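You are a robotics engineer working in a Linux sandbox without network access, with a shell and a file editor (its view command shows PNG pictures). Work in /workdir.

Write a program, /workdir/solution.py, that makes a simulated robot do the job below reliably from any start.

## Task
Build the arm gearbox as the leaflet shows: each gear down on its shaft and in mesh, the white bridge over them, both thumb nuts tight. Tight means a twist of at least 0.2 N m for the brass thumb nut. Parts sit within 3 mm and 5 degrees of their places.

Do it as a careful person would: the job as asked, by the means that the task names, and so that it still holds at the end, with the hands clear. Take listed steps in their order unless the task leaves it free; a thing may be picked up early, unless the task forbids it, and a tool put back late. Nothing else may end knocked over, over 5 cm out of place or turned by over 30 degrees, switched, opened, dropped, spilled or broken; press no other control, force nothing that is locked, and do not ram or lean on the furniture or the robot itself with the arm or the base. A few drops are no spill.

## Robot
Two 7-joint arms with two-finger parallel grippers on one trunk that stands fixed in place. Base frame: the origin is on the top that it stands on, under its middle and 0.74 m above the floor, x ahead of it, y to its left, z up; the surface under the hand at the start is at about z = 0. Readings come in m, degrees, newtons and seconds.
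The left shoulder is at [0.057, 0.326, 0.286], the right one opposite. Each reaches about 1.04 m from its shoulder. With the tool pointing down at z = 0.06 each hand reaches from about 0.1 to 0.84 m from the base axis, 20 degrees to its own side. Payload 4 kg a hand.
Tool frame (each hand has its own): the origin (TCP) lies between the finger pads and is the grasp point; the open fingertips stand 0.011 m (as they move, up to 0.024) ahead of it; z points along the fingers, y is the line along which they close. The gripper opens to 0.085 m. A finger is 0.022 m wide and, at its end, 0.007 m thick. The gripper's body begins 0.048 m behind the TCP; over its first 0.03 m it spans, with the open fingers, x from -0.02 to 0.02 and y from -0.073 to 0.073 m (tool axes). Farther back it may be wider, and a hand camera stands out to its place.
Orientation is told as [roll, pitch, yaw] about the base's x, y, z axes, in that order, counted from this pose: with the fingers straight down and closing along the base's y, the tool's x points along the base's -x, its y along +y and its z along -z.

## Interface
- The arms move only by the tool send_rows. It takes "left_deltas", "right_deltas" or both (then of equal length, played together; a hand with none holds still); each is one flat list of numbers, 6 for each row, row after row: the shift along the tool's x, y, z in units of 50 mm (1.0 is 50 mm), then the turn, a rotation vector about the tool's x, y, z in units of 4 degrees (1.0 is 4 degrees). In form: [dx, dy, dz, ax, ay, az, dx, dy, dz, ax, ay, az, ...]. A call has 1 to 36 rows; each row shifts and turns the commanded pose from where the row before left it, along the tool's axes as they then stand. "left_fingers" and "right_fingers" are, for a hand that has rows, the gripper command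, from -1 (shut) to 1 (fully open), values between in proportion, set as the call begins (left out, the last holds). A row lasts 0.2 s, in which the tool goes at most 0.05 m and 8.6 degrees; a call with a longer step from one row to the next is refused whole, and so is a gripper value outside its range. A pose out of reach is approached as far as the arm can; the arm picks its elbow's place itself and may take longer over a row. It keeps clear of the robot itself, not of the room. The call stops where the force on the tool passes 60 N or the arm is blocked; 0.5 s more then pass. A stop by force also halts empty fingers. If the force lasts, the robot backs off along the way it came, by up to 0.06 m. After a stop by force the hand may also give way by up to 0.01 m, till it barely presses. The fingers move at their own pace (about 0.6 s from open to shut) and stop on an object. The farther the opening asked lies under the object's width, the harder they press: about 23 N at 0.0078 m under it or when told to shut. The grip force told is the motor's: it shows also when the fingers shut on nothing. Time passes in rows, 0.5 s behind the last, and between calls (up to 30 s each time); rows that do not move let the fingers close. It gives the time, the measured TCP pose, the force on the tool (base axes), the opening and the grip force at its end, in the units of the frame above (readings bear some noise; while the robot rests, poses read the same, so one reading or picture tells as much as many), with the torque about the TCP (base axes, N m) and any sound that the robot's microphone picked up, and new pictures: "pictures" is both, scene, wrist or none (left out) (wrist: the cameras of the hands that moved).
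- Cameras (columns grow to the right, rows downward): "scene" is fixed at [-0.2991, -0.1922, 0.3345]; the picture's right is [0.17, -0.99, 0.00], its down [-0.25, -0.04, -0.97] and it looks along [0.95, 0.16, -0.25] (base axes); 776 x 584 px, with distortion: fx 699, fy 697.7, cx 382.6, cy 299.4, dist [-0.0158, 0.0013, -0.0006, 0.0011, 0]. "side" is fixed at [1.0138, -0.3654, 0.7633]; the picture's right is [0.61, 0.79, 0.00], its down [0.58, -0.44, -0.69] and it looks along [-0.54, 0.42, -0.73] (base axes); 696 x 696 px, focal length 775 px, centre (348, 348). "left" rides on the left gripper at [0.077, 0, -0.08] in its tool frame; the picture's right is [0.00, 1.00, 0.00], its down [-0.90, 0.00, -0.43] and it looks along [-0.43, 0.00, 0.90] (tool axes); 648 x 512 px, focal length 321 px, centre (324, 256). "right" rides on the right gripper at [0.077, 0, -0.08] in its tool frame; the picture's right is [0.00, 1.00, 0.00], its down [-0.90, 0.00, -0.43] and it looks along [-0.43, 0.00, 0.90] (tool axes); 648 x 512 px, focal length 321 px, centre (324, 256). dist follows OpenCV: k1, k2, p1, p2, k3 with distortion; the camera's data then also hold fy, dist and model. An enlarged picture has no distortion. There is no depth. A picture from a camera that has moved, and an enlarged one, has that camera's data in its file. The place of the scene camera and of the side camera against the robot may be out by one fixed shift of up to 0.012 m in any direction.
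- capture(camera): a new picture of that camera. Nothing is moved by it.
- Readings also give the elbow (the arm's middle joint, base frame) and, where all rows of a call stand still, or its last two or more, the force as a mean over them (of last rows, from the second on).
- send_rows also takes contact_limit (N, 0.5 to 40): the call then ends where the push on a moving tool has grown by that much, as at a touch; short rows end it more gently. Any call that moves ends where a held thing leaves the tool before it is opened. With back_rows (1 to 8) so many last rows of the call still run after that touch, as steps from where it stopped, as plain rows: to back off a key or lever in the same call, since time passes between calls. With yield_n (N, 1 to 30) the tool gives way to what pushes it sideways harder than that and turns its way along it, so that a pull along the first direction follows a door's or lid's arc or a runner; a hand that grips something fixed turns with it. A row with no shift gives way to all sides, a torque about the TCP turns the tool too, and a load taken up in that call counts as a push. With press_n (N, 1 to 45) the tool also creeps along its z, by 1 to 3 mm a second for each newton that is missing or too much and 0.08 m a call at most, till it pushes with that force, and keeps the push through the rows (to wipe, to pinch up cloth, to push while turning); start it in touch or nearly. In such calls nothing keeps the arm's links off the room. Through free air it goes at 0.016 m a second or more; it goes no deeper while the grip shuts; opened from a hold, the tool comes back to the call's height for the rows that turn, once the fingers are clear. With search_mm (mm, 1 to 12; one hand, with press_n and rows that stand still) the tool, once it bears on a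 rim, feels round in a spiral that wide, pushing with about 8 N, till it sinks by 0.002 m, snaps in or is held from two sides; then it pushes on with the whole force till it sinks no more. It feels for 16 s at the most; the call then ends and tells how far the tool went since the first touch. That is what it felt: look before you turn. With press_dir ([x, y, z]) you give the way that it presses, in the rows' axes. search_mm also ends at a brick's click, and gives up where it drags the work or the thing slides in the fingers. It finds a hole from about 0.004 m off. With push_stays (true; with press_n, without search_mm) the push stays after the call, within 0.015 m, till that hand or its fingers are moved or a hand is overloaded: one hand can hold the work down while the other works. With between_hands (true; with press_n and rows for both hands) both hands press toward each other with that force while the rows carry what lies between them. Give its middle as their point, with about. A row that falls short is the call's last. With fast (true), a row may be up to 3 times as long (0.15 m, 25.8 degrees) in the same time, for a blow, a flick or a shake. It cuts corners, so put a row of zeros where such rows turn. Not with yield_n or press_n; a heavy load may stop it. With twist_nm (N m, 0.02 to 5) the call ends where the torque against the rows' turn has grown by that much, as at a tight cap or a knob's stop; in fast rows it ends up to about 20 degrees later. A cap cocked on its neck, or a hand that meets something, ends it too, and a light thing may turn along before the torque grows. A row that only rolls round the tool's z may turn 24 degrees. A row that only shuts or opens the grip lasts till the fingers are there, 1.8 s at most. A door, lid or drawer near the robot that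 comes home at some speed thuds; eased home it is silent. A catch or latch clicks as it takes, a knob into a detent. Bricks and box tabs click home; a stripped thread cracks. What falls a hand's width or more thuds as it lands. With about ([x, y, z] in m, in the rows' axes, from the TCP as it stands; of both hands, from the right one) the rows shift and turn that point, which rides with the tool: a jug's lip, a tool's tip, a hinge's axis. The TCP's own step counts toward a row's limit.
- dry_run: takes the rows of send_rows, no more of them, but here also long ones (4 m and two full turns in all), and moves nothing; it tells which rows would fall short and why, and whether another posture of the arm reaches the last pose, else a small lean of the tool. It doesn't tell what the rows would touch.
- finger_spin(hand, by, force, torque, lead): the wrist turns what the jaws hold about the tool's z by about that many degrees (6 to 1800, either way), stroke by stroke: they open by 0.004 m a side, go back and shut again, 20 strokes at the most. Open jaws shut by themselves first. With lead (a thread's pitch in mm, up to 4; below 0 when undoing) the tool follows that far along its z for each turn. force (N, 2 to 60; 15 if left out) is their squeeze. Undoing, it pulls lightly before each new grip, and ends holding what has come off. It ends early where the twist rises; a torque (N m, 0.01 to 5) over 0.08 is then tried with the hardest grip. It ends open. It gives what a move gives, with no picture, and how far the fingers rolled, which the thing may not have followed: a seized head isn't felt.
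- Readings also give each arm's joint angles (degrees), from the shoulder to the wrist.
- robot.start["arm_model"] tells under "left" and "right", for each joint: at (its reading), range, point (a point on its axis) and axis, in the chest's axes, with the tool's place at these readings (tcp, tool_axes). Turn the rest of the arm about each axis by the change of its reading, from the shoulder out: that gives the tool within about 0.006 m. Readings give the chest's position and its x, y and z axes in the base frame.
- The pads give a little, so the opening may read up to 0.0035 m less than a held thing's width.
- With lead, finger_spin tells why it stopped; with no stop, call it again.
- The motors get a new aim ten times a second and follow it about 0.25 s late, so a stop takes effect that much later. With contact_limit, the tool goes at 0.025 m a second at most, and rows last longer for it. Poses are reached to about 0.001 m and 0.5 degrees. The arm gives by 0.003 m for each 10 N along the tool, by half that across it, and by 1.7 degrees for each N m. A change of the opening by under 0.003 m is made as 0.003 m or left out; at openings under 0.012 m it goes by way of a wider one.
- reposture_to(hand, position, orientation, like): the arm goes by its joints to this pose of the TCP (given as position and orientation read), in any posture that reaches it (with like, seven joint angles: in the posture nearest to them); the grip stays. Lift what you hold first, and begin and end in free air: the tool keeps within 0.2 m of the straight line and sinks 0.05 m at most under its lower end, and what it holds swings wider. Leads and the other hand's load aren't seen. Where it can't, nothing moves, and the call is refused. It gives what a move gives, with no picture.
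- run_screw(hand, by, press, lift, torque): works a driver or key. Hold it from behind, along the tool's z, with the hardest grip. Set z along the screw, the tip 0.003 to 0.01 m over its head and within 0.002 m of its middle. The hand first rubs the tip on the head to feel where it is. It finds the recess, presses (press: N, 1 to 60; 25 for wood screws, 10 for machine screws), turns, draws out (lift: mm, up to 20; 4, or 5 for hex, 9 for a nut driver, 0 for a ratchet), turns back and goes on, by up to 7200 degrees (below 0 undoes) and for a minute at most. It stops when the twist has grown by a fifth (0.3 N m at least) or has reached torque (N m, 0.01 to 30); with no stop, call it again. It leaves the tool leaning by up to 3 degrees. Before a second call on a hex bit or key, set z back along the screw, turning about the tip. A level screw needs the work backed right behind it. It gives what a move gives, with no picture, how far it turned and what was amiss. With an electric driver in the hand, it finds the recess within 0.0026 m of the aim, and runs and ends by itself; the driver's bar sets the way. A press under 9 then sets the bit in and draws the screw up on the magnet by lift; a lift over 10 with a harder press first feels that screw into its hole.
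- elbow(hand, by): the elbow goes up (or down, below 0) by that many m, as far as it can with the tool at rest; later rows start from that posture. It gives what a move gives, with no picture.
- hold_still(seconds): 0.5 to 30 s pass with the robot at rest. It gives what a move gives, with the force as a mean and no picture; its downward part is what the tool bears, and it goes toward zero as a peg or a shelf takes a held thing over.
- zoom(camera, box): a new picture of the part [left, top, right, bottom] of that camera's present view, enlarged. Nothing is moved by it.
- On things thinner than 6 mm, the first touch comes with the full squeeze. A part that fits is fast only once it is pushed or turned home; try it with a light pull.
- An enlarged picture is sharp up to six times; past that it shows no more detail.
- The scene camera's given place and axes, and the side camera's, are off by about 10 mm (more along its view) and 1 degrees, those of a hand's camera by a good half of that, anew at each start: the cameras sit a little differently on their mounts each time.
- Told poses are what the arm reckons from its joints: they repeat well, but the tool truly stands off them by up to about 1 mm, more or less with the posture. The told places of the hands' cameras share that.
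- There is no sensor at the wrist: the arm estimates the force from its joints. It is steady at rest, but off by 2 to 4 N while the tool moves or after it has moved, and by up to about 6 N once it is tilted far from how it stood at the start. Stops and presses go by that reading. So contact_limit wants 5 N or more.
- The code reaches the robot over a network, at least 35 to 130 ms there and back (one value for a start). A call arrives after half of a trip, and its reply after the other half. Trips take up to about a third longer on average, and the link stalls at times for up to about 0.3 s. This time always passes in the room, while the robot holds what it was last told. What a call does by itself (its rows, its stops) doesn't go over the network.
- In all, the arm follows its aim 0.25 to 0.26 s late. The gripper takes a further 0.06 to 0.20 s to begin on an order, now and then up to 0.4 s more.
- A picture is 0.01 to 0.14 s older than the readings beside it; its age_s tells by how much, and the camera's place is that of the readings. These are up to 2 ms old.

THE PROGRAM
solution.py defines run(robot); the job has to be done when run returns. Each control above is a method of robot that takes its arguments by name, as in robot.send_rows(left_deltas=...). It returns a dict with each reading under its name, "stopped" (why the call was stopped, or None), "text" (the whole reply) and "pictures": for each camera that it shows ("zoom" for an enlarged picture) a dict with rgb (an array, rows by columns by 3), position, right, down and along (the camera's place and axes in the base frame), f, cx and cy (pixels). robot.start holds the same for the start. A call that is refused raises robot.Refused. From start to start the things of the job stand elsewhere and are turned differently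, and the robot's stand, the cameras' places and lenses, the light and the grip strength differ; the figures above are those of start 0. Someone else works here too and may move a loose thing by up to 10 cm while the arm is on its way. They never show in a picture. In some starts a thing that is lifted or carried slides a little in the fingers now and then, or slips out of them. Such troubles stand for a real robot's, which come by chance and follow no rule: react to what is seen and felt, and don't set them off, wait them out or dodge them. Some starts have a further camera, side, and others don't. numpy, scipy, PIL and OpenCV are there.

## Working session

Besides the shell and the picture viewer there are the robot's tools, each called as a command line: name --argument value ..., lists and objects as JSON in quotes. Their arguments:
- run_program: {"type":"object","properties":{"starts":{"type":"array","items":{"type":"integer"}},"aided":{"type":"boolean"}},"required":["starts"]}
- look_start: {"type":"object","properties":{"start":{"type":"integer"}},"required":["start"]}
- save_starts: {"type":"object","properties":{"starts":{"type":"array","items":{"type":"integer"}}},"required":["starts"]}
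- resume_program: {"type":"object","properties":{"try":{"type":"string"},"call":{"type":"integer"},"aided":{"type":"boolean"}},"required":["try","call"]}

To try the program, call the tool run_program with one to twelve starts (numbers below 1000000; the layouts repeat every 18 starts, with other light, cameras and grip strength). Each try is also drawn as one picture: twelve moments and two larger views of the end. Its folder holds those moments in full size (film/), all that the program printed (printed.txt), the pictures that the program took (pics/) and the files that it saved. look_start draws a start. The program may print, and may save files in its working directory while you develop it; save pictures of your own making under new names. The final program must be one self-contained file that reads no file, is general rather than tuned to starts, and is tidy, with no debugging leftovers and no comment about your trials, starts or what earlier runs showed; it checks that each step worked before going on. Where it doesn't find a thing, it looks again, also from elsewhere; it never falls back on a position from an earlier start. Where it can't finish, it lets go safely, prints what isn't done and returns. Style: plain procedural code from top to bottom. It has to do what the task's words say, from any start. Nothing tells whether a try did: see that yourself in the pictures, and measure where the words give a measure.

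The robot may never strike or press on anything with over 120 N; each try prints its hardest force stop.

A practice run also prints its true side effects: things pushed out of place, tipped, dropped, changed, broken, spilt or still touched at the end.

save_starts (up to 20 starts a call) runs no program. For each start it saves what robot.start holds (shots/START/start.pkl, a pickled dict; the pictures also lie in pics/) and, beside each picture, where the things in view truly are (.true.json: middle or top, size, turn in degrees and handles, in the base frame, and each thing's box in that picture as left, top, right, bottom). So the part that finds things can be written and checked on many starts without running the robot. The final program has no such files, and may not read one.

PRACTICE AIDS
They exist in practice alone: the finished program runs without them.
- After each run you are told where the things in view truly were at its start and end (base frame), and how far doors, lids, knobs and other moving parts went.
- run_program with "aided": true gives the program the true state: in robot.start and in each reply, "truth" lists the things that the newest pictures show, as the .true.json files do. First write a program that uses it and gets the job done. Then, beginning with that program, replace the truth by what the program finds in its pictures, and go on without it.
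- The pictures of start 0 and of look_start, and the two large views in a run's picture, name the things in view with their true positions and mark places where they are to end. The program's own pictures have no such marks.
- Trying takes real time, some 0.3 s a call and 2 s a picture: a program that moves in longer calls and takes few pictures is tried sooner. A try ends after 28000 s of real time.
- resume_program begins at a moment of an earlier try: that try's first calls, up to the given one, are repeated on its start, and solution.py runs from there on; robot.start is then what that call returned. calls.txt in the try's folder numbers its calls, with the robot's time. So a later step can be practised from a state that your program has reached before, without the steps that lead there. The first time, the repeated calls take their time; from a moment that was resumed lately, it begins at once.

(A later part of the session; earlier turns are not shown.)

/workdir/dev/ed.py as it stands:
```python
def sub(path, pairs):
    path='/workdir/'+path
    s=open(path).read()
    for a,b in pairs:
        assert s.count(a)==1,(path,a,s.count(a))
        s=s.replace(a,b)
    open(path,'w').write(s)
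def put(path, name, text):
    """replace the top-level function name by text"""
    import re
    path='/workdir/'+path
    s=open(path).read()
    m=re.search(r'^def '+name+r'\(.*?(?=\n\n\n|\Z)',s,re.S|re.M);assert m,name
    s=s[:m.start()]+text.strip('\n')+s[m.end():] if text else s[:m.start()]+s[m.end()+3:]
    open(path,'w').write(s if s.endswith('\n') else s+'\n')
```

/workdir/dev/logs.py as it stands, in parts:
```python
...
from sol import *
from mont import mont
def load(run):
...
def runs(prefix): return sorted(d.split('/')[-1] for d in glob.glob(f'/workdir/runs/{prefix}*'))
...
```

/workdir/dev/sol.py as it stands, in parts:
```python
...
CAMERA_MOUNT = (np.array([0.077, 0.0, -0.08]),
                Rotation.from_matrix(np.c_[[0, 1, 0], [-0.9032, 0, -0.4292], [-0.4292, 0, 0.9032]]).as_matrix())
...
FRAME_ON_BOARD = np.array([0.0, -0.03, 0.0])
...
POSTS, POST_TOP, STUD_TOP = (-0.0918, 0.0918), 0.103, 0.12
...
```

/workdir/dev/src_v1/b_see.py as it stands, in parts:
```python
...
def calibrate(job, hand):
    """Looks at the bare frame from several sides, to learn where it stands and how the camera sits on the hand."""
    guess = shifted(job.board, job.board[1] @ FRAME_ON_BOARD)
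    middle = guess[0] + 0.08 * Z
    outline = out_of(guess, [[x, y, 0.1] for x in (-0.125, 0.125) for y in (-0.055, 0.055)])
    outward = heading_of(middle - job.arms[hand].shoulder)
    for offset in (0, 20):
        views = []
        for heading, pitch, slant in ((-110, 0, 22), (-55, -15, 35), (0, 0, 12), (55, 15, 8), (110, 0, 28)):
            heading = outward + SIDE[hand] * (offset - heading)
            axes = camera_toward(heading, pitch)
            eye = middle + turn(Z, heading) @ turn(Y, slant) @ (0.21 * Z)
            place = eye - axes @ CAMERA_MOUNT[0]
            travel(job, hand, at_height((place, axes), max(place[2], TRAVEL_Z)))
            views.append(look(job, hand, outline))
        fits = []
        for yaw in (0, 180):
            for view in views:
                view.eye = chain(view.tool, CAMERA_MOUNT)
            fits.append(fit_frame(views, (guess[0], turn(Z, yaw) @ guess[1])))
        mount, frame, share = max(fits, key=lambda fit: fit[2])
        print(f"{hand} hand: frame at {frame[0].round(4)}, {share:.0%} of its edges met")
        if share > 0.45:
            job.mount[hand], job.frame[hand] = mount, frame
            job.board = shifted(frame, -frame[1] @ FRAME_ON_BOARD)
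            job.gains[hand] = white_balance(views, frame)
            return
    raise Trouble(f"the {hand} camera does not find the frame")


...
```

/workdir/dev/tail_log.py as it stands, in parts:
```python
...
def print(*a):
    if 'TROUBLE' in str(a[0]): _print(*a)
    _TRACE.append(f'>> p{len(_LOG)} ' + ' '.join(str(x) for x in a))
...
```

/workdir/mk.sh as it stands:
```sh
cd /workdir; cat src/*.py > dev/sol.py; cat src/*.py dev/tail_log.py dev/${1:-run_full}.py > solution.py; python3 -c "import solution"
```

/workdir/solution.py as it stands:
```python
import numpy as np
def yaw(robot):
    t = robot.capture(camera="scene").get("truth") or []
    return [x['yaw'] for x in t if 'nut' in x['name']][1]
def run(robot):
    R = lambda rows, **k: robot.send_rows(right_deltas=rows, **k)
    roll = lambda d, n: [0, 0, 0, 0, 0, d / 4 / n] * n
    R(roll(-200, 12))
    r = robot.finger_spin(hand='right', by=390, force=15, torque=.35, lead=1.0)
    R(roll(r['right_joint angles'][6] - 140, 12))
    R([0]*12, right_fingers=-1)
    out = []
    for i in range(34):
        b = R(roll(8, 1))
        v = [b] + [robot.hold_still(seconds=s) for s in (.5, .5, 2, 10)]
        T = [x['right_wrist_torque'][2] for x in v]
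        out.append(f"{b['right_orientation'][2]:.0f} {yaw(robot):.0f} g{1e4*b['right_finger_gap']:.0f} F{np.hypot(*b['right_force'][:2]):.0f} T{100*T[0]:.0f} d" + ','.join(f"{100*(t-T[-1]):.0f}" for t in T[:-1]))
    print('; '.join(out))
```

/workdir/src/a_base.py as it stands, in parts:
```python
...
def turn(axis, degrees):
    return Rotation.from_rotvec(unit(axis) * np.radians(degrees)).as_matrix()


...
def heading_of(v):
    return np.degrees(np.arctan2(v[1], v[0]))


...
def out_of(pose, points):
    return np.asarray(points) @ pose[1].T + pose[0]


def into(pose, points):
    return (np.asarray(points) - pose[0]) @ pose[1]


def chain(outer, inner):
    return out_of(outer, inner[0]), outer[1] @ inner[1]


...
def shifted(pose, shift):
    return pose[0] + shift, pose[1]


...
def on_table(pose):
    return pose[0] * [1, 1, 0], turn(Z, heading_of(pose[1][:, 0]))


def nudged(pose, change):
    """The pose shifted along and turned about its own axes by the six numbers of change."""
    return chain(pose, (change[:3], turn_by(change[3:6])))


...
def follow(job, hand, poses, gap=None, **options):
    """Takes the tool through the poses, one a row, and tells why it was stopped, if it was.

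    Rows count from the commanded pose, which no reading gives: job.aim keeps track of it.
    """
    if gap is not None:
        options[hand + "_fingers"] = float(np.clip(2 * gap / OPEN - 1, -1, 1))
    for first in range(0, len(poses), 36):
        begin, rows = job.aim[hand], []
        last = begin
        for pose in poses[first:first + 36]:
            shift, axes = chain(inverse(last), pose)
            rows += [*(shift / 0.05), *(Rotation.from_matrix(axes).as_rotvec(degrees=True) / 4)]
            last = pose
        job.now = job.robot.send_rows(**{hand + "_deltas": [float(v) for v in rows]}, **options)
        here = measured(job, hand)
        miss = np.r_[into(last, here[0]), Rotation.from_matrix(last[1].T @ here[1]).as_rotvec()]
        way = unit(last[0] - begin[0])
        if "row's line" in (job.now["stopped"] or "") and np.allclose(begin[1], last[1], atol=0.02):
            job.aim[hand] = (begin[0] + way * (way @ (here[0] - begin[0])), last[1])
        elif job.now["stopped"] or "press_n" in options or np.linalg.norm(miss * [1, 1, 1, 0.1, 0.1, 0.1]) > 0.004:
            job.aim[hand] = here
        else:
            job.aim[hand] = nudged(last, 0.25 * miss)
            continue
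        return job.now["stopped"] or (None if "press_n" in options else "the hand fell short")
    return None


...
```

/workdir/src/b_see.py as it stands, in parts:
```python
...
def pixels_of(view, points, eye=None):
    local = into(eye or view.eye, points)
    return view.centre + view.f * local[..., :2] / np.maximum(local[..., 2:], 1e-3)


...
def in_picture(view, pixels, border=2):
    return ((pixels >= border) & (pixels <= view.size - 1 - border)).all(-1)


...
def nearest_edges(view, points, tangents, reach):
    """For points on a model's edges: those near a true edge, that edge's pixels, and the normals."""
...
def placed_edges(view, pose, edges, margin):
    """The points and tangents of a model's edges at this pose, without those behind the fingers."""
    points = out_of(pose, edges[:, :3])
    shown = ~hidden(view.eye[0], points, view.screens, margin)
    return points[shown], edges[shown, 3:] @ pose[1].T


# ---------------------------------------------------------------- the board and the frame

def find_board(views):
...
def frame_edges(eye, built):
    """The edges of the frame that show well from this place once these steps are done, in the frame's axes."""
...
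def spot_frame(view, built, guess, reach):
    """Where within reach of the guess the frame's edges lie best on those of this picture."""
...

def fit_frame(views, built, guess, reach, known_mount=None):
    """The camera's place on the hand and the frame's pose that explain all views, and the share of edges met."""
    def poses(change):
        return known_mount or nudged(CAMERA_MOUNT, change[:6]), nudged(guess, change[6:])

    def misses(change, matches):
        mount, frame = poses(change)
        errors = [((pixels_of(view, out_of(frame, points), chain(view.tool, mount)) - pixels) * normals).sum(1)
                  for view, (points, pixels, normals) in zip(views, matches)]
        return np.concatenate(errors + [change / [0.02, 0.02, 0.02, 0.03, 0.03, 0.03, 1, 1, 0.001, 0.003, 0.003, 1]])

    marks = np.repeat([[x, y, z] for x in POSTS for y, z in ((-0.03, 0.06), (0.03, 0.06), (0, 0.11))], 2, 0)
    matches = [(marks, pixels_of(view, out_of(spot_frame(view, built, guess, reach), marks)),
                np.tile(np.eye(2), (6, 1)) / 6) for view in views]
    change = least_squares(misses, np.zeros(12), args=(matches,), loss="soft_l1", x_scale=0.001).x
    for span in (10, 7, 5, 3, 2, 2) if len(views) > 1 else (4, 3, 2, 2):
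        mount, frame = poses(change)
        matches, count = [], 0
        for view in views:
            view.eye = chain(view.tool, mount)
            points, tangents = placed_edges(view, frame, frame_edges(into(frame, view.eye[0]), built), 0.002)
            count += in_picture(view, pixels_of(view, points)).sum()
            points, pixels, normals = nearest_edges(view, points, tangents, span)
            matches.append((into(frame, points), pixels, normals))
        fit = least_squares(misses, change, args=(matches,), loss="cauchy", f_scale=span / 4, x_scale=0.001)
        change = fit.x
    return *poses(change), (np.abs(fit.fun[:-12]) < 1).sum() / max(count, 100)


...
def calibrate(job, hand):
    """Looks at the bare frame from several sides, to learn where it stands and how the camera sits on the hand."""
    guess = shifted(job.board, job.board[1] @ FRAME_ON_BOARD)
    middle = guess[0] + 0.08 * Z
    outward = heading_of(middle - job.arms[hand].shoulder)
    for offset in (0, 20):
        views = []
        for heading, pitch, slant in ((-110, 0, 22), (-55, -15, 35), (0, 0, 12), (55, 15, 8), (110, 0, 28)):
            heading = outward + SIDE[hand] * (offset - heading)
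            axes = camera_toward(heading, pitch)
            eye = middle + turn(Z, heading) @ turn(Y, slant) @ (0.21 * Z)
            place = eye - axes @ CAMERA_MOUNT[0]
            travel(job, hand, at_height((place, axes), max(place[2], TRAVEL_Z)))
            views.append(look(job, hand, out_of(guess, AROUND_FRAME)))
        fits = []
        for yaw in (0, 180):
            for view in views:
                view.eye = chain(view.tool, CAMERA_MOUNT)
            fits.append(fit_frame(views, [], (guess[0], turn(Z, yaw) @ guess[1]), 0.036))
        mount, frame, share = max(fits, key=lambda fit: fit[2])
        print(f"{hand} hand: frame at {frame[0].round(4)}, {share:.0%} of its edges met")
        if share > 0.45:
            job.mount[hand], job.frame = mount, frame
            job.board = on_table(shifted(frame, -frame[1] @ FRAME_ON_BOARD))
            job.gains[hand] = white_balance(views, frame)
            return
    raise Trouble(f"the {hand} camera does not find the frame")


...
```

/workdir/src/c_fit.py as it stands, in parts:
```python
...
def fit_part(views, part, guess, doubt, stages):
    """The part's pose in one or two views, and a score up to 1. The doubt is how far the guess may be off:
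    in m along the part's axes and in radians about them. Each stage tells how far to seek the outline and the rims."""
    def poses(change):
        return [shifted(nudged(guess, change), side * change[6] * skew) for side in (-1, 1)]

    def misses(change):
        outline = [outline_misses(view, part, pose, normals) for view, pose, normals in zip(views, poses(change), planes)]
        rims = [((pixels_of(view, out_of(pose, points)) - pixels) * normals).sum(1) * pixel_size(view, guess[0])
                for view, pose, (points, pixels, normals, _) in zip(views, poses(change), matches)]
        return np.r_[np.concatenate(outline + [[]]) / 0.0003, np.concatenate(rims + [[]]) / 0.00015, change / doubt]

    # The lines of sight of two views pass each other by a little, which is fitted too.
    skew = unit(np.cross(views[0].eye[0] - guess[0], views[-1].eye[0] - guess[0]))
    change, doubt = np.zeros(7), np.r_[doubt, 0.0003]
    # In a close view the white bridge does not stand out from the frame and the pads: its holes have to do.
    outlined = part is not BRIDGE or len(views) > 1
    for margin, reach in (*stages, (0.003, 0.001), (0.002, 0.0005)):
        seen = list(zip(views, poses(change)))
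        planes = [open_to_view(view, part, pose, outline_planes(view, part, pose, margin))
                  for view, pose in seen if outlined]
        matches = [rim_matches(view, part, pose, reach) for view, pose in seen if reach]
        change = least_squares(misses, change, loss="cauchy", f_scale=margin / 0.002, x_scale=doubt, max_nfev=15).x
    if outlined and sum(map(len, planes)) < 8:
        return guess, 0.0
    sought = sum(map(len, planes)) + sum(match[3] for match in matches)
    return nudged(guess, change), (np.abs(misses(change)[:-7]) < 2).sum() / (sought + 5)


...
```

```bash
cd /workdir && for r in 014_start0 015_start0 016_start0 019_start1 020_start0; do echo == $r; cut -c1-220 runs/$r/printed.txt | head -40; done
```

```text
== 014_start0
{'name': 'motor pinion', 'centre': [0.477, -0.029, 0.074], 'size': [0.023, 0.023, 0.018], 'yaw': -23.0, 'tilt': 0, 'foot_top_z': [0.065, 0.083]}
open 9.6 0.1417 Tz -0.1 F [-0.7, 0.1, 0.2] 0.0411 0.0 brass thu:None brass thu:None gearbox f:None 
shut 9.6 0.1417 Tz -0.09 F [-0.2, 0.1, 0.1] 0.0268 23.0 brass thu:None brass thu:None gearbox f:None 
turn 7.7 0.1417 Tz -0.08 F [0.2, -0.7, 0.5] 0.0268 23.0 brass thu:None brass thu:None gearbox f:None 
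turn 5.7 0.1417 Tz 0.04 F [-0.1, 0.5, -0.1] 0.0268 23.2 brass thu:None brass thu:None gearbox f:None 
turn 3.7 0.1417 Tz 0.03 F [-0.6, -0.6, 0.1] 0.0268 22.3 brass thu:None brass thu:None gearbox f:None 
turn 1.3 0.1418 Tz -0.18 F [-0.1, -1.8, 0.3] 0.0268 23.3 brass thu:None brass thu:None gearbox f:None 
turn -0.4 0.1418 Tz 0.02 F [0.2, -1.0, -0.2] 0.0268 22.2 brass thu:None brass thu:None gearbox f:None 
turn -2.8 0.1418 Tz 0.08 F [-2.3, -1.9, 0.9] 0.0268 22.9 brass thu:None brass thu:None gearbox f:None 
turn -4.6 0.1418 Tz 0.1 F [0.9, 0.0, 0.4] 0.0265 22.6 brass thu:None brass thu:None gearbox f:None 
turn -6.6 0.1419 Tz 0.1 F [0.8, -3.4, 0.7] 0.0265 22.7 brass thu:None brass thu:None gearbox f:None 
open -6.6 0.1417 Tz -0.07 F [0.3, -0.2, 0.5] 0.0424 0.1 brass thu:None brass thu:None gearbox f:None 
== 015_start0
14.4 Tz -0.08 -0.04 -0.02 d -0.02 0.026 -174.0 -31.0 0.0
1.6 Tz -0.07 -0.14 -0.11 d -0.03 0.026 -174.0 -44.0 0.0
1.4 Tz -0.09 -0.09 -0.06 d -0.03 0.026 -174.0 -44.0 0.0
1.4 Tz -0.01 -0.04 0.08 d -0.12 0.026 -174.0 -44.0 0.0
1.3 Tz 0.11 0.11 0.14 d -0.03 0.026 -174.0 -44.0 0.0
1.2 Tz 0.0 0.03 -0.06 d 0.09 0.026 -174.0 -44.0 0.0
126.1 Tz -0.1 0.09 -0.05 d 0.14 0.026 -174.0 -69.0 -1.0
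101.3 Tz 0.02 -0.04 -0.06 d 0.02 0.026 -175.0 -94.0 -1.0
76.0 Tz -0.05 0.04 0.02 d 0.02 0.026 -175.0 -119.0 -1.0
51.1 Tz 0.02 -0.04 -0.04 d 0.0 0.026 -175.0 -144.0 -1.0
26.0 Tz -0.05 -0.12 -0.03 d -0.09 0.026 -175.0 -169.0 -1.0
1.0 Tz -0.08 -0.16 -0.17 d 0.01 0.026 -174.0 166.0 -1.0
126.0 Tz -0.06 0.09 0.1 d -0.01 0.026 -174.0 141.0 -1.0
101.3 Tz 0.03 0.07 0.01 d 0.06 0.026 -175.0 116.0 -1.0
76.1 Tz 0.08 0.05 0.0 d 0.05 0.026 -175.0 91.0 -1.0
51.3 Tz 0.03 0.03 -0.01 d 0.04 0.026 -175.0 66.0 -1.0
26.1 Tz -0.02 0.02 0.07 d -0.05 0.026 -175.0 41.0 -1.0
1.0 Tz 0.08 -0.08 -0.12 d 0.04 0.026 -174.0 16.0 -1.0
126.1 Tz -0.01 0.0 0.1 d -0.1 0.026 -174.0 -9.0 -1.0
101.1 Tz 0.05 -0.09 -0.18 d 0.09 0.026 -174.0 -34.0 -1.0
76.3 Tz -0.21 0.1 0.01 d 0.09 0.026 -174.0 -59.0 -1.0
51.5 Tz 0.02 0.44 0.12 d 0.32 0.0265 -175.0 -80.0 -1.0
26.2 Tz 0.07 0.09 -0.03 d 0.12 0.0265 -175.0 -82.0 -1.0
1.2 Tz -0.06 -0.06 -0.02 d -0.04 0.0268 -174.0 -81.0 0.0
== 016_start0
0.00+-0.00 0.00+-0.00
146.4 Tz 0.05+-0.01 0.0268 22.7 -174.0 -62.0 0.0
143.3 Tz 0.12+-0.01 0.0268 22.9 -174.0 -62.0 0.0
140.5 Tz 0.17+-0.01 0.0268 22.9 -174.0 -63.0 0.0
137.2 Tz -0.03+-0.01 0.0265 22.9 -174.0 -63.0 0.0
134.4 Tz -0.02+-0.02 0.0265 23.0 -174.0 -63.0 0.0
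131.4 Tz -0.04+-0.01 0.026 22.8 -174.0 -65.0 0.0
128.6 Tz -0.05+-0.02 0.026 22.9 -174.0 -67.0 0.0
125.5 Tz -0.05+-0.01 0.026 22.8 -174.0 -70.0 0.0
122.4 Tz -0.11+-0.01 0.026 23.1 -174.0 -72.0 0.0
119.7 Tz 0.09+-0.02 0.026 22.8 -174.0 -74.0 0.0
116.8 Tz 0.10+-0.03 0.0265 22.5 -174.0 -76.0 0.0
113.7 Tz 0.14+-0.05 0.0265 23.0 -174.0 -79.0 0.0
110.7 Tz 0.09+-0.02 0.0265 22.5 -174.0 -79.0 0.0
107.3 Tz -0.03+-0.01 0.0268 22.8 -174.0 -79.0 0.0
104.5 Tz -0.12+-0.02 0.0268 22.6 -174.0 -79.0 0.0
101.6 Tz 0.09+-0.04 0.0268 23.4 -174.0 -80.0 0.0
open -0.07+-0.00
1004.1 ['fingers rolled: 2.0', 'strokes: 2', 'stopped: the twist at the wrist rose to the torque asked for'] -174.0 -80.0 0.0
1027.5 ['chest axes: [[1.0, 0.0, 0.0], [0.0, 1.0, 0.0], [0.0, 0.0, 1.0]]', 'fingers rolled: 200.0', 'strokes: 2'] -174.0 -118.0 0.0
1050.2 ['chest axes: [[1.0, 0.0, 0.0], [0.0, 1.0, 0.0], [0.0, 0.0, 1.0]]', 'fingers rolled: 200.0', 'strokes: 2'] -175.0 -134.0 -1.0
== 019_start1
-20.0
0.1 - roll 24 Tz -0.06/-0.04 yaw -44 | S roll 4 Tz -0.11/-0.08 yaw -47 | S roll 2 Tz -0.06/-0.04 yaw -49
0.1 S roll 15 Tz -0.11/-0.02 yaw -64 | S roll 0 Tz -0.05/-0.01 yaw -63 | S roll 0 Tz -0.16/-0.08 yaw -63
0.15 S roll 4 Tz -0.07/-0.06 yaw -67 | S roll 4 Tz -0.24/-0.16 yaw -67 | S roll 1 Tz -0.07/-0.01 yaw -66
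0.2 S roll 0 Tz -0.03/0.00 yaw -67 | S roll 2 Tz -0.10/0.01 yaw -71 | S roll 7 Tz -0.25/-0.06 yaw -71
0.25 S roll 1 Tz -0.29/-0.09 yaw -70 | S roll 1 Tz -0.13/-0.02 yaw -73 | S roll 1 Tz -0.23/-0.09 yaw -73
0.3 S roll 8 Tz -0.02/0.03 yaw -74 | S roll 17 Tz -0.12/-0.02 yaw -75 | S roll 1 Tz -0.19/-0.10 yaw -77
0.35 S roll 5 Tz -0.13/-0.04 yaw -77 | S roll 17 Tz -0.08/-0.02 yaw -80 | - roll 24 Tz 0.28/-0.05 yaw -81
0.4 S roll 2 Tz 0.00/-0.07 yaw -82 | S roll 8 Tz -0.02/-0.07 yaw -82 | S roll 15 Tz -0.11/-0.05 yaw -82
0.5 - roll 24 Tz 0.27/-0.06 yaw -83 | - roll 24 Tz 0.07/-0.06 yaw -87 | S roll 10 Tz -0.07/0.07 yaw -87
0.6 - roll 24 Tz 0.35/0.06 yaw -88 | - roll 24 Tz 0.16/-0.05 yaw -88 | - roll 24 Tz -0.05/-0.14 yaw -89
0.8 - roll 24 Tz 0.19/-0.02 yaw -89 | - roll 24 Tz 0.40/0.00 yaw -90 | - roll 24 Tz 0.07/-0.12 yaw -90
1.5 - roll 24 Tz 0.07/-0.09 yaw -90 | - roll 24 Tz 0.21/-0.01 yaw -91 | - roll 24 Tz 0.37/0.00 yaw -91
== 020_start0
330 15 0.35 791.8 [0.6217, -0.0276, 0.1361] [6.8, -115.9] ['fingers rolled: 330.0', 'strokes: 3'] (21.0, [0.622, -0.029])
90 15 0.25 805.9 [0.622, -0.0286, 0.1359] [14.3, -142.1] ['fingers rolled: 90.0', 'strokes: 2'] (-69.0, [0.622, -0.029])
90 15 0.25 826.6 [0.6219, -0.0288, 0.136] [3.7, -90.6] ['fingers rolled: 38.0', 'strokes: 2', 'stopped: the twist at the wrist rose to the torque asked for'] (-79.0, [0.622, -0.029])
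90 15 0.25 856.1 [0.6217, -0.0286, 0.136] [9.1, -107.3] ['fingers rolled: 61.0', 'strokes: 4', 'stopped: the twist at the wrist rose to the torque asked for'] (-97.0, [0.622, -0.029])
90 15 0.25 867.6 [0.6218, -0.0291, 0.136] [9.7, -108.8] ['fingers rolled: 2.0', 'strokes: 2', 'stopped: the twist at the wrist rose to the torque asked for'] (-98.0, [0.622, -0.03])
  test 0.2 True 0 (-98.0, [0.622, -0.03])
  test 0.25 True 30 (-99.0, [0.622, -0.03])
  test 0.3 False 36 (-99.0, [0.622, -0.03])
90 15 0.35 905.3 [0.6226, -0.0295, 0.1359] [21.3, -132.9] ['fingers rolled: 90.0', 'strokes: 3'] (-99.0, [0.622, -0.031])
90 15 0.25 916.9 [0.6226, -0.0297, 0.1358] [22.0, -135.3] ['fingers rolled: 1.0', 'strokes: 2', 'stopped: the twist at the wrist rose to the torque asked for'] (-99.0, [0.622, -0.031])
90 15 0.35 932.2 [0.6237, -0.03, 0.1358] [28.5, -162.0] ['fingers rolled: 90.0', 'strokes: 2'] (-100.0, [0.622, -0.031])
90 15 0.25 950.4 [0.6222, -0.0298, 0.136] [16.2, -109.1] ['fingers rolled: 2.0', 'strokes: 2', 'stopped: the twist at the wrist rose to the torque asked for'] (-100.0, [0.623, -0.031])
90 15 0.35 965.3 [0.6224, -0.031, 0.1361] [22.8, -135.8] ['fingers rolled: 90.0', 'strokes: 2'] (-100.0, [0.623, -0.031])
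90 15 0.25 987.6 [0.6222, -0.0313, 0.1361] [29.3, -162.1] ['fingers rolled: 90.0', 'strokes: 3'] (-100.0, [0.623, -0.031])
  test 0.2 True 0 (-100.0, [0.623, -0.031])
  test 0.25 False 33 (-101.0, [0.623, -0.033])
  test 0.3 True 32 (-101.0, [0.623, -0.032])
90 60 0.35 1034.2 [0.6226, -0.0318, 0.1357] [67.2, -117.4] ['fingers rolled: 90.0', 'strokes: 2'] (-101.0, [0.623, -0.032])
90 60 0.25 1047.1 [0.6228, -0.0315, 0.1357] [66.7, -122.1] ['fingers rolled: 1.0', 'strokes: 2', 'stopped: the twist at the wrist rose to the torque asked for'] (-101.0, [0.623, -0.032])
90 60 0.35 1063.7 [0.6229, -0.0314, 0.135] [52.9, -156.3] ['fingers rolled: 90.0', 'strokes: 2'] (-101.0, [0.623, -0.032])
90 60 0.25 1088.8 [0.6225, -0.0315, 0.1356] [39.0, -130.6] ['fingers rolled: 90.0', 'strokes: 2'] (-101.0, [0.623, -0.032])
  test 0.2 True 0 (-101.0, [0.623, -0.032])
  test 0.25 True 0 (-101.0, [0.623, -0.032])
  test 0.3 True 30 (-102.0, [0.623, -0.032])
```

```bash
cd /workdir/dev && cp -r ../src src_v2 && cat > /tmp/e1.py <<'EOF'
import sys; sys.path.insert(0,'/workdir/dev')
from ed import *
sub('src/b_see.py',[('''# ---------------------------------------------------------------- the board and the frame
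''','''def robust_fit(misses, start, doubt, scale):
    """The change that makes the misses small and keeps within the doubt. Misses over the scale count little."""
    def costs(change):
        errors = misses(change) / scale
        return np.r_[scale * np.sign(errors) * np.sqrt(np.log1p(errors ** 2)), change / doubt]

    return least_squares(costs, start, x_scale=doubt, max_nfev=20).x


# ---------------------------------------------------------------- the board and the frame
''')])
put('src/b_see.py','fit_frame','''
def fit_frame(views, built, guess, reach, known_mount=None):
    """The camera's place on the hand and the frame's pose that explain all views, and the share of edges met."""
    def poses(change):
        return known_mount or nudged(CAMERA_MOUNT, change[:6]), nudged(guess, np.r_[change[6:9], 0, 0, change[9]])

    def misses(change):
        mount, frame = poses(change)
        return np.concatenate([((pixels_of(view, out_of(frame, points), chain(view.tool, mount)) - pixels)
                                * normals).sum(1) for view, (points, pixels, normals) in zip(views, matches)])

    doubt = np.array([0.02, 0.02, 0.02, 0.03, 0.03, 0.03, 0.1, 0.1, 0.0002 if known_mount else 0.001, 0.3])
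    marks = np.repeat([[x, y, z] for x in POSTS for y, z in ((-0.03, 0.06), (0.03, 0.06), (0, 0.11))], 2, 0)
    matches = [(marks, pixels_of(view, out_of(spot_frame(view, built, guess, reach), marks)),
                np.tile(np.eye(2), (6, 1)) / 6) for view in views]
    change = robust_fit(misses, np.zeros(10), doubt, 3)
    for span in (4, 3, 2, 2) if known_mount else (10, 7, 5, 3, 2, 2):
        mount, frame = poses(change)
        matches, count = [], 0
        for view in views:
            view.eye = chain(view.tool, mount)
            points, tangents = placed_edges(view, frame, frame_edges(into(frame, view.eye[0]), built), 0.002)
            count += in_picture(view, pixels_of(view, points)).sum()
            points, pixels, normals = nearest_edges(view, points, tangents, span)
            matches.append((into(frame, points), pixels, normals))
        change = robust_fit(misses, change, doubt, span / 4)
    return *poses(change), (np.abs(misses(change)) < 1).sum() / max(count, 100)
''')
sub('src/c_fit.py',[('np.concatenate(rims + [[]]) / 0.00015, change / doubt]','np.concatenate(rims + [[]]) / 0.00015]'),
('least_squares(misses, change, loss="cauchy", f_scale=margin / 0.002, x_scale=doubt, max_nfev=15).x','robust_fit(misses, change, doubt, margin / 0.002)'),
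('misses(change)[:-7]','misses(change)')])
EOF
python3 /tmp/e1.py && sh ../mk.sh && cat > t_cal.py <<'EOF'
import sys,time
from logs import *
for run in sum([runs(p) for p in sys.argv[1:]],[]):
    job,log=load(run)
    for h in job.hands:
        L=[l for l in log if l['tag'].startswith('calib') and l['cam']==h][:5]
        if not L: continue
        old=job.mount.pop(h);V=[view(job,l) for l in L];t=time.time()
        T=[x for l in log for x in (l['truth'] or []) if x['name'].startswith('gearbox f')]
        g=shifted(job.board,job.board[1]@(FRAME_ON_BOARD+[.012,-.009,0]));g=(g[0],turn(Z,1.5)@g[1])
        m,f,s=fit_frame(V,[],g,.036)
        print(run,h,(1000*f[0]).round(1),round(heading_of(f[1][:,0]),2),round(s,2),'dmount',(1000*(m[0]-old[0])).round(1),Rotation.from_matrix(old[1].T@m[1]).as_rotvec(degrees=True).round(2),T and T[0]['centre'],round(time.time()-t,1))
EOF
python3 t_cal.py 011 018
```

```text
011_start0 right [ 5.298e+02 -2.980e+01 -1.000e-01] -0.07 0.65 dmount [ 0. -0.  0.] [-0.    0.01 -0.01] [0.53, -0.03, 0.065] 2.7
011_start14 left [320.6  19.9  -0.6] -90.04 0.62 dmount [-0.   0.1 -0.1] [ 0.01 -0.02  0.01] [0.32, 0.02, 0.065] 2.5
011_start14 right [ 3.195e+02  2.030e+01 -1.000e-01] -89.93 0.64 dmount [ 0. -0.  0.] [-0.  0. -0.] [0.32, 0.02, 0.065] 2.4
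011_start16 left [270.  -29.8   0.4] -90.06 0.68 dmount [-0.1 -0.   0.1] [0.03 0.01 0.05] [0.27, -0.03, 0.065] 2.5
011_start16 right [ 2.699e+02 -3.030e+01  1.000e-01] -90.16 0.68 dmount [-0.  0. -0.] [ 0.01 -0.01 -0.  ] [0.27, -0.03, 0.065] 2.4
011_start17 left [321.1 -30.6   0.6] -89.37 0.68 dmount [0.1 0.  0.1] [-0.03 -0.02  0.02] [0.32, -0.03, 0.065] 2.5
011_start17 right [320.1 -30.3   0.5] -89.81 0.68 dmount [-0.  -0.  -0.1] [0.01 0.   0.  ] [0.32, -0.03, 0.065] 2.5
011_start19 left [2.692e+02 7.010e+01 2.000e-01] -89.73 0.64 dmount [-0.4  0.  -0.1] [ 0.14 -0.01  0.11] [0.27, 0.07, 0.065] 2.5
011_start19 right [269.5  69.7   0.7] -89.81 0.69 dmount [-0.1  0.  -0. ] [ 0.03 -0.01  0.01] [0.27, 0.07, 0.065] 2.5
011_start30 left [319.9  20.2   0.7] -89.69 0.68 dmount [-0.6 -0.  -0. ] [0.18 0.01 0.09] [0.32, 0.02, 0.065] 2.4
011_start30 right [320.8  18.6   2.3] -90.63 0.7 dmount [ 0.   0.  -0.1] [-0.01 -0.01  0.01] [0.32, 0.02, 0.065] 2.3
011_start39 left [270.2  69.8  -0.5] -89.45 0.67 dmount [0.  0.2 0. ] [-0.   -0.05  0.06] [0.27, 0.07, 0.065] 2.4
011_start39 right [270.1  69.7   0.8] -90.42 0.63 dmount [0.1 0.  0. ] [-0.02 -0.    0.  ] [0.27, 0.07, 0.065] 2.5
011_start41 right [ 5.302e+02 -3.040e+01 -4.000e-01] -0.07 0.65 dmount [ 0. -0.  0.] [-0.    0.01 -0.01] [0.53, -0.03, 0.065] 2.5
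011_start47 right [ 5.301e+02 -3.030e+01 -4.000e-01] 0.14 0.64 dmount [ 0. -0.  0.] [-0.01  0.01 -0.02] [0.53, -0.03, 0.065] 2.6
011_start60 left [ 2.699e+02 -8.030e+01 -1.000e-01] -90.13 0.67 dmount [0.  0.1 0.2] [-0.   -0.03  0.09] [0.27, -0.08, 0.065] 2.4
011_start60 right [269.8 -80.9  -0.4] -90.29 0.68 dmount [-0.  0.  0.] [ 0.01 -0.   -0.  ] [0.27, -0.08, 0.065] 2.5
011_start8 left [319.4  20.    0.8] -90.19 0.7 dmount [0.  0.1 0.1] [-0.   -0.02  0.05] [0.32, 0.02, 0.065] 2.6
011_start8 right [ 3.199e+02  1.970e+01 -3.000e-01] -90.17 0.68 dmount [-0.   0.1  0. ] [ 0.01 -0.01 -0.01] [0.32, 0.02, 0.065] 2.5
011_start9 left [270.4 -30.4  -0.3] -89.89 0.64 dmount [-0.  -0.  -0.1] [0.01 0.01 0.02] [0.27, -0.03, 0.065] 2.6
011_start9 right [269.7 -30.1   1. ] -90.08 0.71 dmount [ 0. -0.  0.] [-0.01  0.   -0.01] [0.27, -0.03, 0.065] 2.7
018_start1 left [269.5  70.6  -0.4] -90.27 0.67 dmount [-0.   0.  -0.1] [ 0.01 -0.   -0.02] [0.27, 0.07, 0.065] 2.8
018_start1 right [270.   69.9   0.3] -90.33 0.7 dmount [-0.2 -0.  -0.1] [ 0.06  0.01 -0.04] [0.27, 0.07, 0.065] 2.6
018_start12 left [319.8  19.9  -0.4] -90.19 0.62 dmount [-0.1  0.1 -0.3] [ 0.05 -0.02 -0.02] [0.32, 0.02, 0.065] 2.7
018_start12 right [ 3.2e+02  2.0e+01 -2.0e-01] -89.86 0.62 dmount [ 0.  -0.1 -0. ] [-0.    0.02 -0.  ] [0.32, 0.02, 0.065] 2.4
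018_start2 left [319.5 -80.    0. ] -89.91 0.7 dmount [ 0.  0. -0.] [-0.01 -0.   -0.04] [0.32, -0.08, 0.065] 2.5
018_start2 right [320.  -79.6  -0.5] -89.95 0.68 dmount [ 0.1  0.1 -0.1] [-0.03 -0.02  0.01] [0.32, -0.08, 0.065] 2.4
018_start3 left [269.8  70.   -0. ] -89.97 0.7 dmount [-0.   0.  -0.1] [ 0.01 -0.   -0.02] [0.27, 0.07, 0.065] 2.5
018_start3 right [269.8  69.9   0.6] -89.84 0.7 dmount [-0.   0.   0.1] [ 0.01  0.   -0.06] [0.27, 0.07, 0.065] 2.5
```

```bash
cd /workdir/dev && cat > /tmp/e1.py <<'EOF'
import sys; sys.path.insert(0,'/workdir/dev')
from ed import *
sub('src/b_see.py',[('np.r_[change[6:9], 0, 0, change[9]]','np.r_[change[6:8], 0, 0, 0, change[8]]'),
('0.1, 0.1, 0.0002 if known_mount else 0.001, 0.3]','0.1, 0.1, 0.3]'),('np.zeros(10)','np.zeros(9)'),
('job.board = on_table(shifted(frame, -frame[1] @ FRAME_ON_BOARD))','job.board = shifted(frame, -frame[1] @ FRAME_ON_BOARD)')])
EOF
python3 /tmp/e1.py && sh ../mk.sh && sed -i 's/^from mont import mont/from mont import mont\nnp.set_printoptions(suppress=True)/' logs.py && python3 t_cal.py 011_start3 011_start9 011_start17 018_start2
```

```text
011_start30 left [319.9  20.3   2.2] -89.46 0.67 dmount [-0.5 -0.3 -1.6] [ 0.13  0.09 -0.09] [0.32, 0.02, 0.065] 2.6
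011_start30 right [320.7  18.6   2.2] -90.62 0.71 dmount [-0.  0. -0.] [-0. -0. -0.] [0.32, 0.02, 0.065] 2.4
011_start39 left [270.3  69.9   0.8] -89.26 0.66 dmount [-0.1 -0.2 -1.3] [ 0.01  0.05 -0.1 ] [0.27, 0.07, 0.065] 2.4
011_start39 right [270.1  69.7   0.8] -90.42 0.63 dmount [ 0.1 -0.   0. ] [-0.03  0.01  0.  ] [0.27, 0.07, 0.065] 2.5
011_start9 left [270.6 -30.3   1. ] -89.66 0.65 dmount [-0.2 -0.1 -1.5] [ 0.04  0.03 -0.19] [0.27, -0.03, 0.065] 2.6
011_start9 right [269.7 -30.1   1. ] -90.09 0.71 dmount [0. 0. 0.] [-0.01  0.   -0.01] [0.27, -0.03, 0.065] 2.5
011_start17 left [321.1 -30.6   0.4] -89.42 0.68 dmount [0.1 0.  0.3] [-0.02 -0.01  0.07] [0.32, -0.03, 0.065] 2.5
011_start17 right [320.1 -30.3   0.4] -89.78 0.67 dmount [ 0.  -0.1 -0. ] [-0.01  0.02 -0.02] [0.32, -0.03, 0.065] 2.4
018_start2 left [319.4 -80.    0. ] -89.92 0.7 dmount [ 0.1 -0.   0. ] [-0.02  0.01 -0.03] [0.32, -0.08, 0.065] 2.4
018_start2 right [320.  -79.6   0. ] -90.03 0.69 dmount [ 0.   0.2 -0.6] [-0.01 -0.06  0.07] [0.32, -0.08, 0.065] 2.4
```

```bash
cd /workdir/dev && sed -i 's/g=shifted(job.board,/g=shifted((job.board[0]*[1,1,0],turn(Z,heading_of(job.board[1][:,0]))),/' t_cal.py && sed -i 's/g=(g\[0\],turn/g=(g[0]*[1,1,0],turn/' t_cal.py && python3 t_cal.py 011_start3 011_start9 011_start17 018_start2
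```

```text
011_start30 left [319.8  20.5   0. ] -89.69 0.68 dmount [-0.1  0.1  0.8] [ 0.05 -0.02  0.07] [0.32, 0.02, 0.065] 2.7
011_start30 right [320.6  19.1   0. ] -90.23 0.66 dmount [ 0.2 -0.3  2.2] [-0.03  0.12 -0.35] [0.32, 0.02, 0.065] 2.6
011_start39 left [270.2  70.    0. ] -89.34 0.67 dmount [ 0.  -0.  -0.3] [-0.02  0.01 -0.04] [0.27, 0.07, 0.065] 2.4
011_start39 right [270.   69.9   0. ] -90.28 0.63 dmount [ 0.  -0.2  0.8] [ 0.01  0.06 -0.11] [0.27, 0.07, 0.065] 2.5
011_start9 left [270.5 -30.3   0. ] -89.8 0.65 dmount [-0.1 -0.1 -0.4] [ 0.03  0.03 -0.07] [0.27, -0.03, 0.065] 2.5
011_start9 right [269.7 -30.    0. ] -89.94 0.72 dmount [ 0.1 -0.2  1.1] [-0.04  0.05 -0.15] [0.27, -0.03, 0.065] 2.4
011_start17 left [321.1 -30.6   0. ] -89.51 0.68 dmount [0.1 0.2 0.7] [-0.03 -0.08  0.13] [0.32, -0.03, 0.065] 2.4
011_start17 right [320.2 -30.2   0. ] -89.73 0.67 dmount [ 0.1 -0.2  0.5] [-0.02  0.05 -0.08] [0.32, -0.03, 0.065] 2.4
018_start2 left [319.4 -80.    0. ] -89.92 0.7 dmount [ 0.1 -0.   0. ] [-0.02  0.01 -0.03] [0.32, -0.08, 0.065] 2.5
018_start2 right [320.  -79.6   0. ] -90.03 0.69 dmount [ 0.   0.2 -0.6] [-0.01 -0.06  0.07] [0.32, -0.08, 0.065] 2.5
```

```bash
cd /workdir && grep -h -A2 "press_n" runs/018_start3/trace.txt runs/018_start2/trace.txt | grep -v '^--' | sed 's/ q\[[^]]*\]//; s/press_dir.: \[[^]]*\]//; s/ T\[[^]]*\]//; s/, /,/g; s/send_rows//' | cut -c1-230 | head -70
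```

```text
#123 p31 t=230.8  left {'press_n': 6,'} at [0.2698,0.0911,0.1014] [0.1,-11.6,-90.0] F[0.7,1.9,6.5] gap 0.0232 23.1 
>> p31 blue gear turned: [0.4 0.3 1.6] mm
#124 p31 t=235.6  left {'press_n': 6,'} at [0.2699,0.0913,0.1014] [0.1,-11.6,-90.1] F[0.7,0.4,6.5] gap 0.0232 23.1 
>> p31 blue gear turned: [0.2 0.4 1.6] mm
#125 p31 t=240.4  left {'press_n': 6,'} at [0.27,0.0915,0.1012] [-0.2,-11.6,-90.0] F[1.5,-0.9,5.8] gap 0.0232 22.4 
>> p31 blue gear turned: [-0.   0.3  1.4] mm
#126 p31 t=242.3  left {'left_fingers': -0.17176470588235315} at [0.2698,0.0915,0.1012] [-0.2,-11.6,-90.0] F[1.4,0.7,0.3] gap 0.0348 0.1 
#165 p41 t=296.7  left {'press_n': 6,'} at [0.27,0.0532,0.1082] [0.2,0.4,89.6] F[-0.2,2.0,3.0] gap 0.0228 22.9 
>> p41 yellow gear turned: [ 0.2 -0.1 -0.4] mm
#166 p41 t=298.1  left {'left_fingers': -0.18117647058823538} at [0.2701,0.0532,0.1067] [0.2,0.4,89.6] F[1.0,1.2,0.7] gap 0.0348 0.1 
#206 p51 t=350.5  left {'press_n': 6,'} at [0.27,0.0149,0.1195] [0.0,-11.7,90.0] F[0.5,-1.3,3.8] gap 0.0216 23.0 
>> p51 green gear turned: [0.4 0.1 1.4] mm
#207 p51 t=355.3  left {'press_n': 6,'} at [0.27,0.0147,0.1193] [-0.2,-11.7,89.9] F[0.3,-0.6,6.6] gap 0.0216 22.9 
>> p51 green gear turned: [0.6 0.2 1.2] mm
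#208 p51 t=360.1  left {'press_n': 6,'} at [0.2699,0.0145,0.1187] [-0.2,-11.8,90.3] F[-0.6,2.1,7.6] gap 0.0204 23.0 
>> p51 green gear turned: [0.8 0.1 0.6] mm
#209 p51 t=361.9  left {'left_fingers': -0.23764705882352954} at [0.2699,0.0148,0.1187] [-0.1,-11.8,90.3] F[0.1,1.7,-0.3] gap 0.0328 0.0 
#291 p71 t=466.0  right {'press_n': 6,'} at [0.2705,0.1618,0.1463] [-0.2,0.3,165.2] F[-1.6,-2.8,6.2] gap 0.0268 23.3 
>> p71 thumb nut turned: [-0.1  0.   6.4] mm
#292 p71 t=467.6  right {'right_fingers': -0.08705882352941186} at [0.2705,0.1618,0.1462] [-0.2,0.3,165.2] F[-1.6,-0.7,0.3] gap 0.0392 0.0 
#443 p104 t=838.0  left {'press_n': 6,'} at [0.269,-0.0228,0.1452] [-0.5,-7.6,60.4] F[-0.8,3.2,2.6] gap 0.0264 23.0 
>> p104 thumb nut turned: [ 0.1 -0.4  5.1] mm
#444 p104 t=840.0  left {'left_fingers': -0.09647058823529409} at [0.269,-0.0228,0.1452] [-0.5,-7.6,60.4] F[1.1,1.3,-0.4] gap 0.0384 0.1 
#164 p40 t=284.2  left {'press_n': 6,'} at [0.3198,-0.0671,0.1007] [-0.1,-11.5,90.2] F[-0.3,-0.4,6.8] gap 0.0231 34.3 
>> p40 blue gear turned: [0.8 0.3 1.8] mm
#165 p40 t=289.0  left {'press_n': 6,'} at [0.3197,-0.0671,0.1007] [-0.1,-11.6,89.9] F[1.3,-0.8,6.7] gap 0.0231 33.6 
>> p40 blue gear turned: [0.8 0.2 1.8] mm
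#166 p40 t=293.8  left {'press_n': 6,'} at [0.3196,-0.067,0.1007] [-0.1,-11.4,90.2] F[0.5,-0.4,3.9] gap 0.0231 33.6 
>> p40 blue gear turned: [0.8 0.1 1.8] mm
#167 p40 t=295.3  left {'left_fingers': -0.1741176470588236} at [0.3194,-0.0669,0.1007] [-0.1,-11.4,90.2] F[0.8,-1.0,0.1] gap 0.0357 0.0 
#206 p50 t=345.1  left {'press_n': 7,','search_mm': 3} at [0.3202,-0.0976,0.115] [1.7,0.3,90.4] F[1.2,-0.9,2.7] gap 0.0231 33.8 ['the left tool went since the first touch: [-0.0021,0.0041,-0.0272]','stopped in row 2 (left hand): i
>> p50 yellow gear searched: [-3.9 -1.1  9.6] mm
#207 p50 t=349.9  left {'press_n': 6,'} at [0.3203,-0.0979,0.1067] [1.4,0.3,90.0] F[0.6,0.8,7.9] gap 0.0231 33.4 
>> p50 yellow gear turned: [-3.6 -0.6  1.3] mm
#208 p50 t=354.6  left {'press_n': 6,'} at [0.3204,-0.0979,0.1067] [1.4,0.3,90.2] F[-0.4,0.6,7.9] gap 0.0231 33.2 
>> p50 yellow gear turned: [-3.6 -0.5  1.3] mm
#209 p50 t=359.4  left {'press_n': 6,'} at [0.3204,-0.098,0.1067] [1.4,0.3,90.2] F[0.5,1.0,6.2] gap 0.0231 34.1 
>> p50 yellow gear turned: [-3.5 -0.5  1.3] mm
#210 p50 t=361.0  left {'left_fingers': -0.1741176470588236} at [0.3204,-0.0978,0.1066] [1.5,0.2,90.3] F[1.8,-0.6,-0.2] gap 0.0348 0.0 
#252 p60 t=411.8  left {'press_n': 6,'} at [0.3201,-0.1314,0.1179] [0.0,0.1,89.8] F[0.7,-1.5,5.6] gap 0.0204 34.1 
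>> p60 green gear turned: [0.8 0.3 1.1] mm
#253 p60 t=413.4  left {'left_fingers': -0.23764705882352954} at [0.32,-0.1313,0.1178] [0.0,0.1,89.8] F[0.7,-1.3,1.2] gap 0.0324 0.0 
#335 p80 t=527.1  right {'press_n': 7,','search_mm': 3} at [0.3195,0.0147,0.1448] [-1.0,-0.3,-60.2] F[0.8,1.6,0.6] gap 0.0267 33.9 ['the right tool went since the first touch: [-0.0034,0.0036,-0.0026]','stopped in row 2 (right han
>> p80 thumb nut searched: [-3.4 -2.8  8.5] mm
>> p80 TROUBLE the thumb nut did not go on
```

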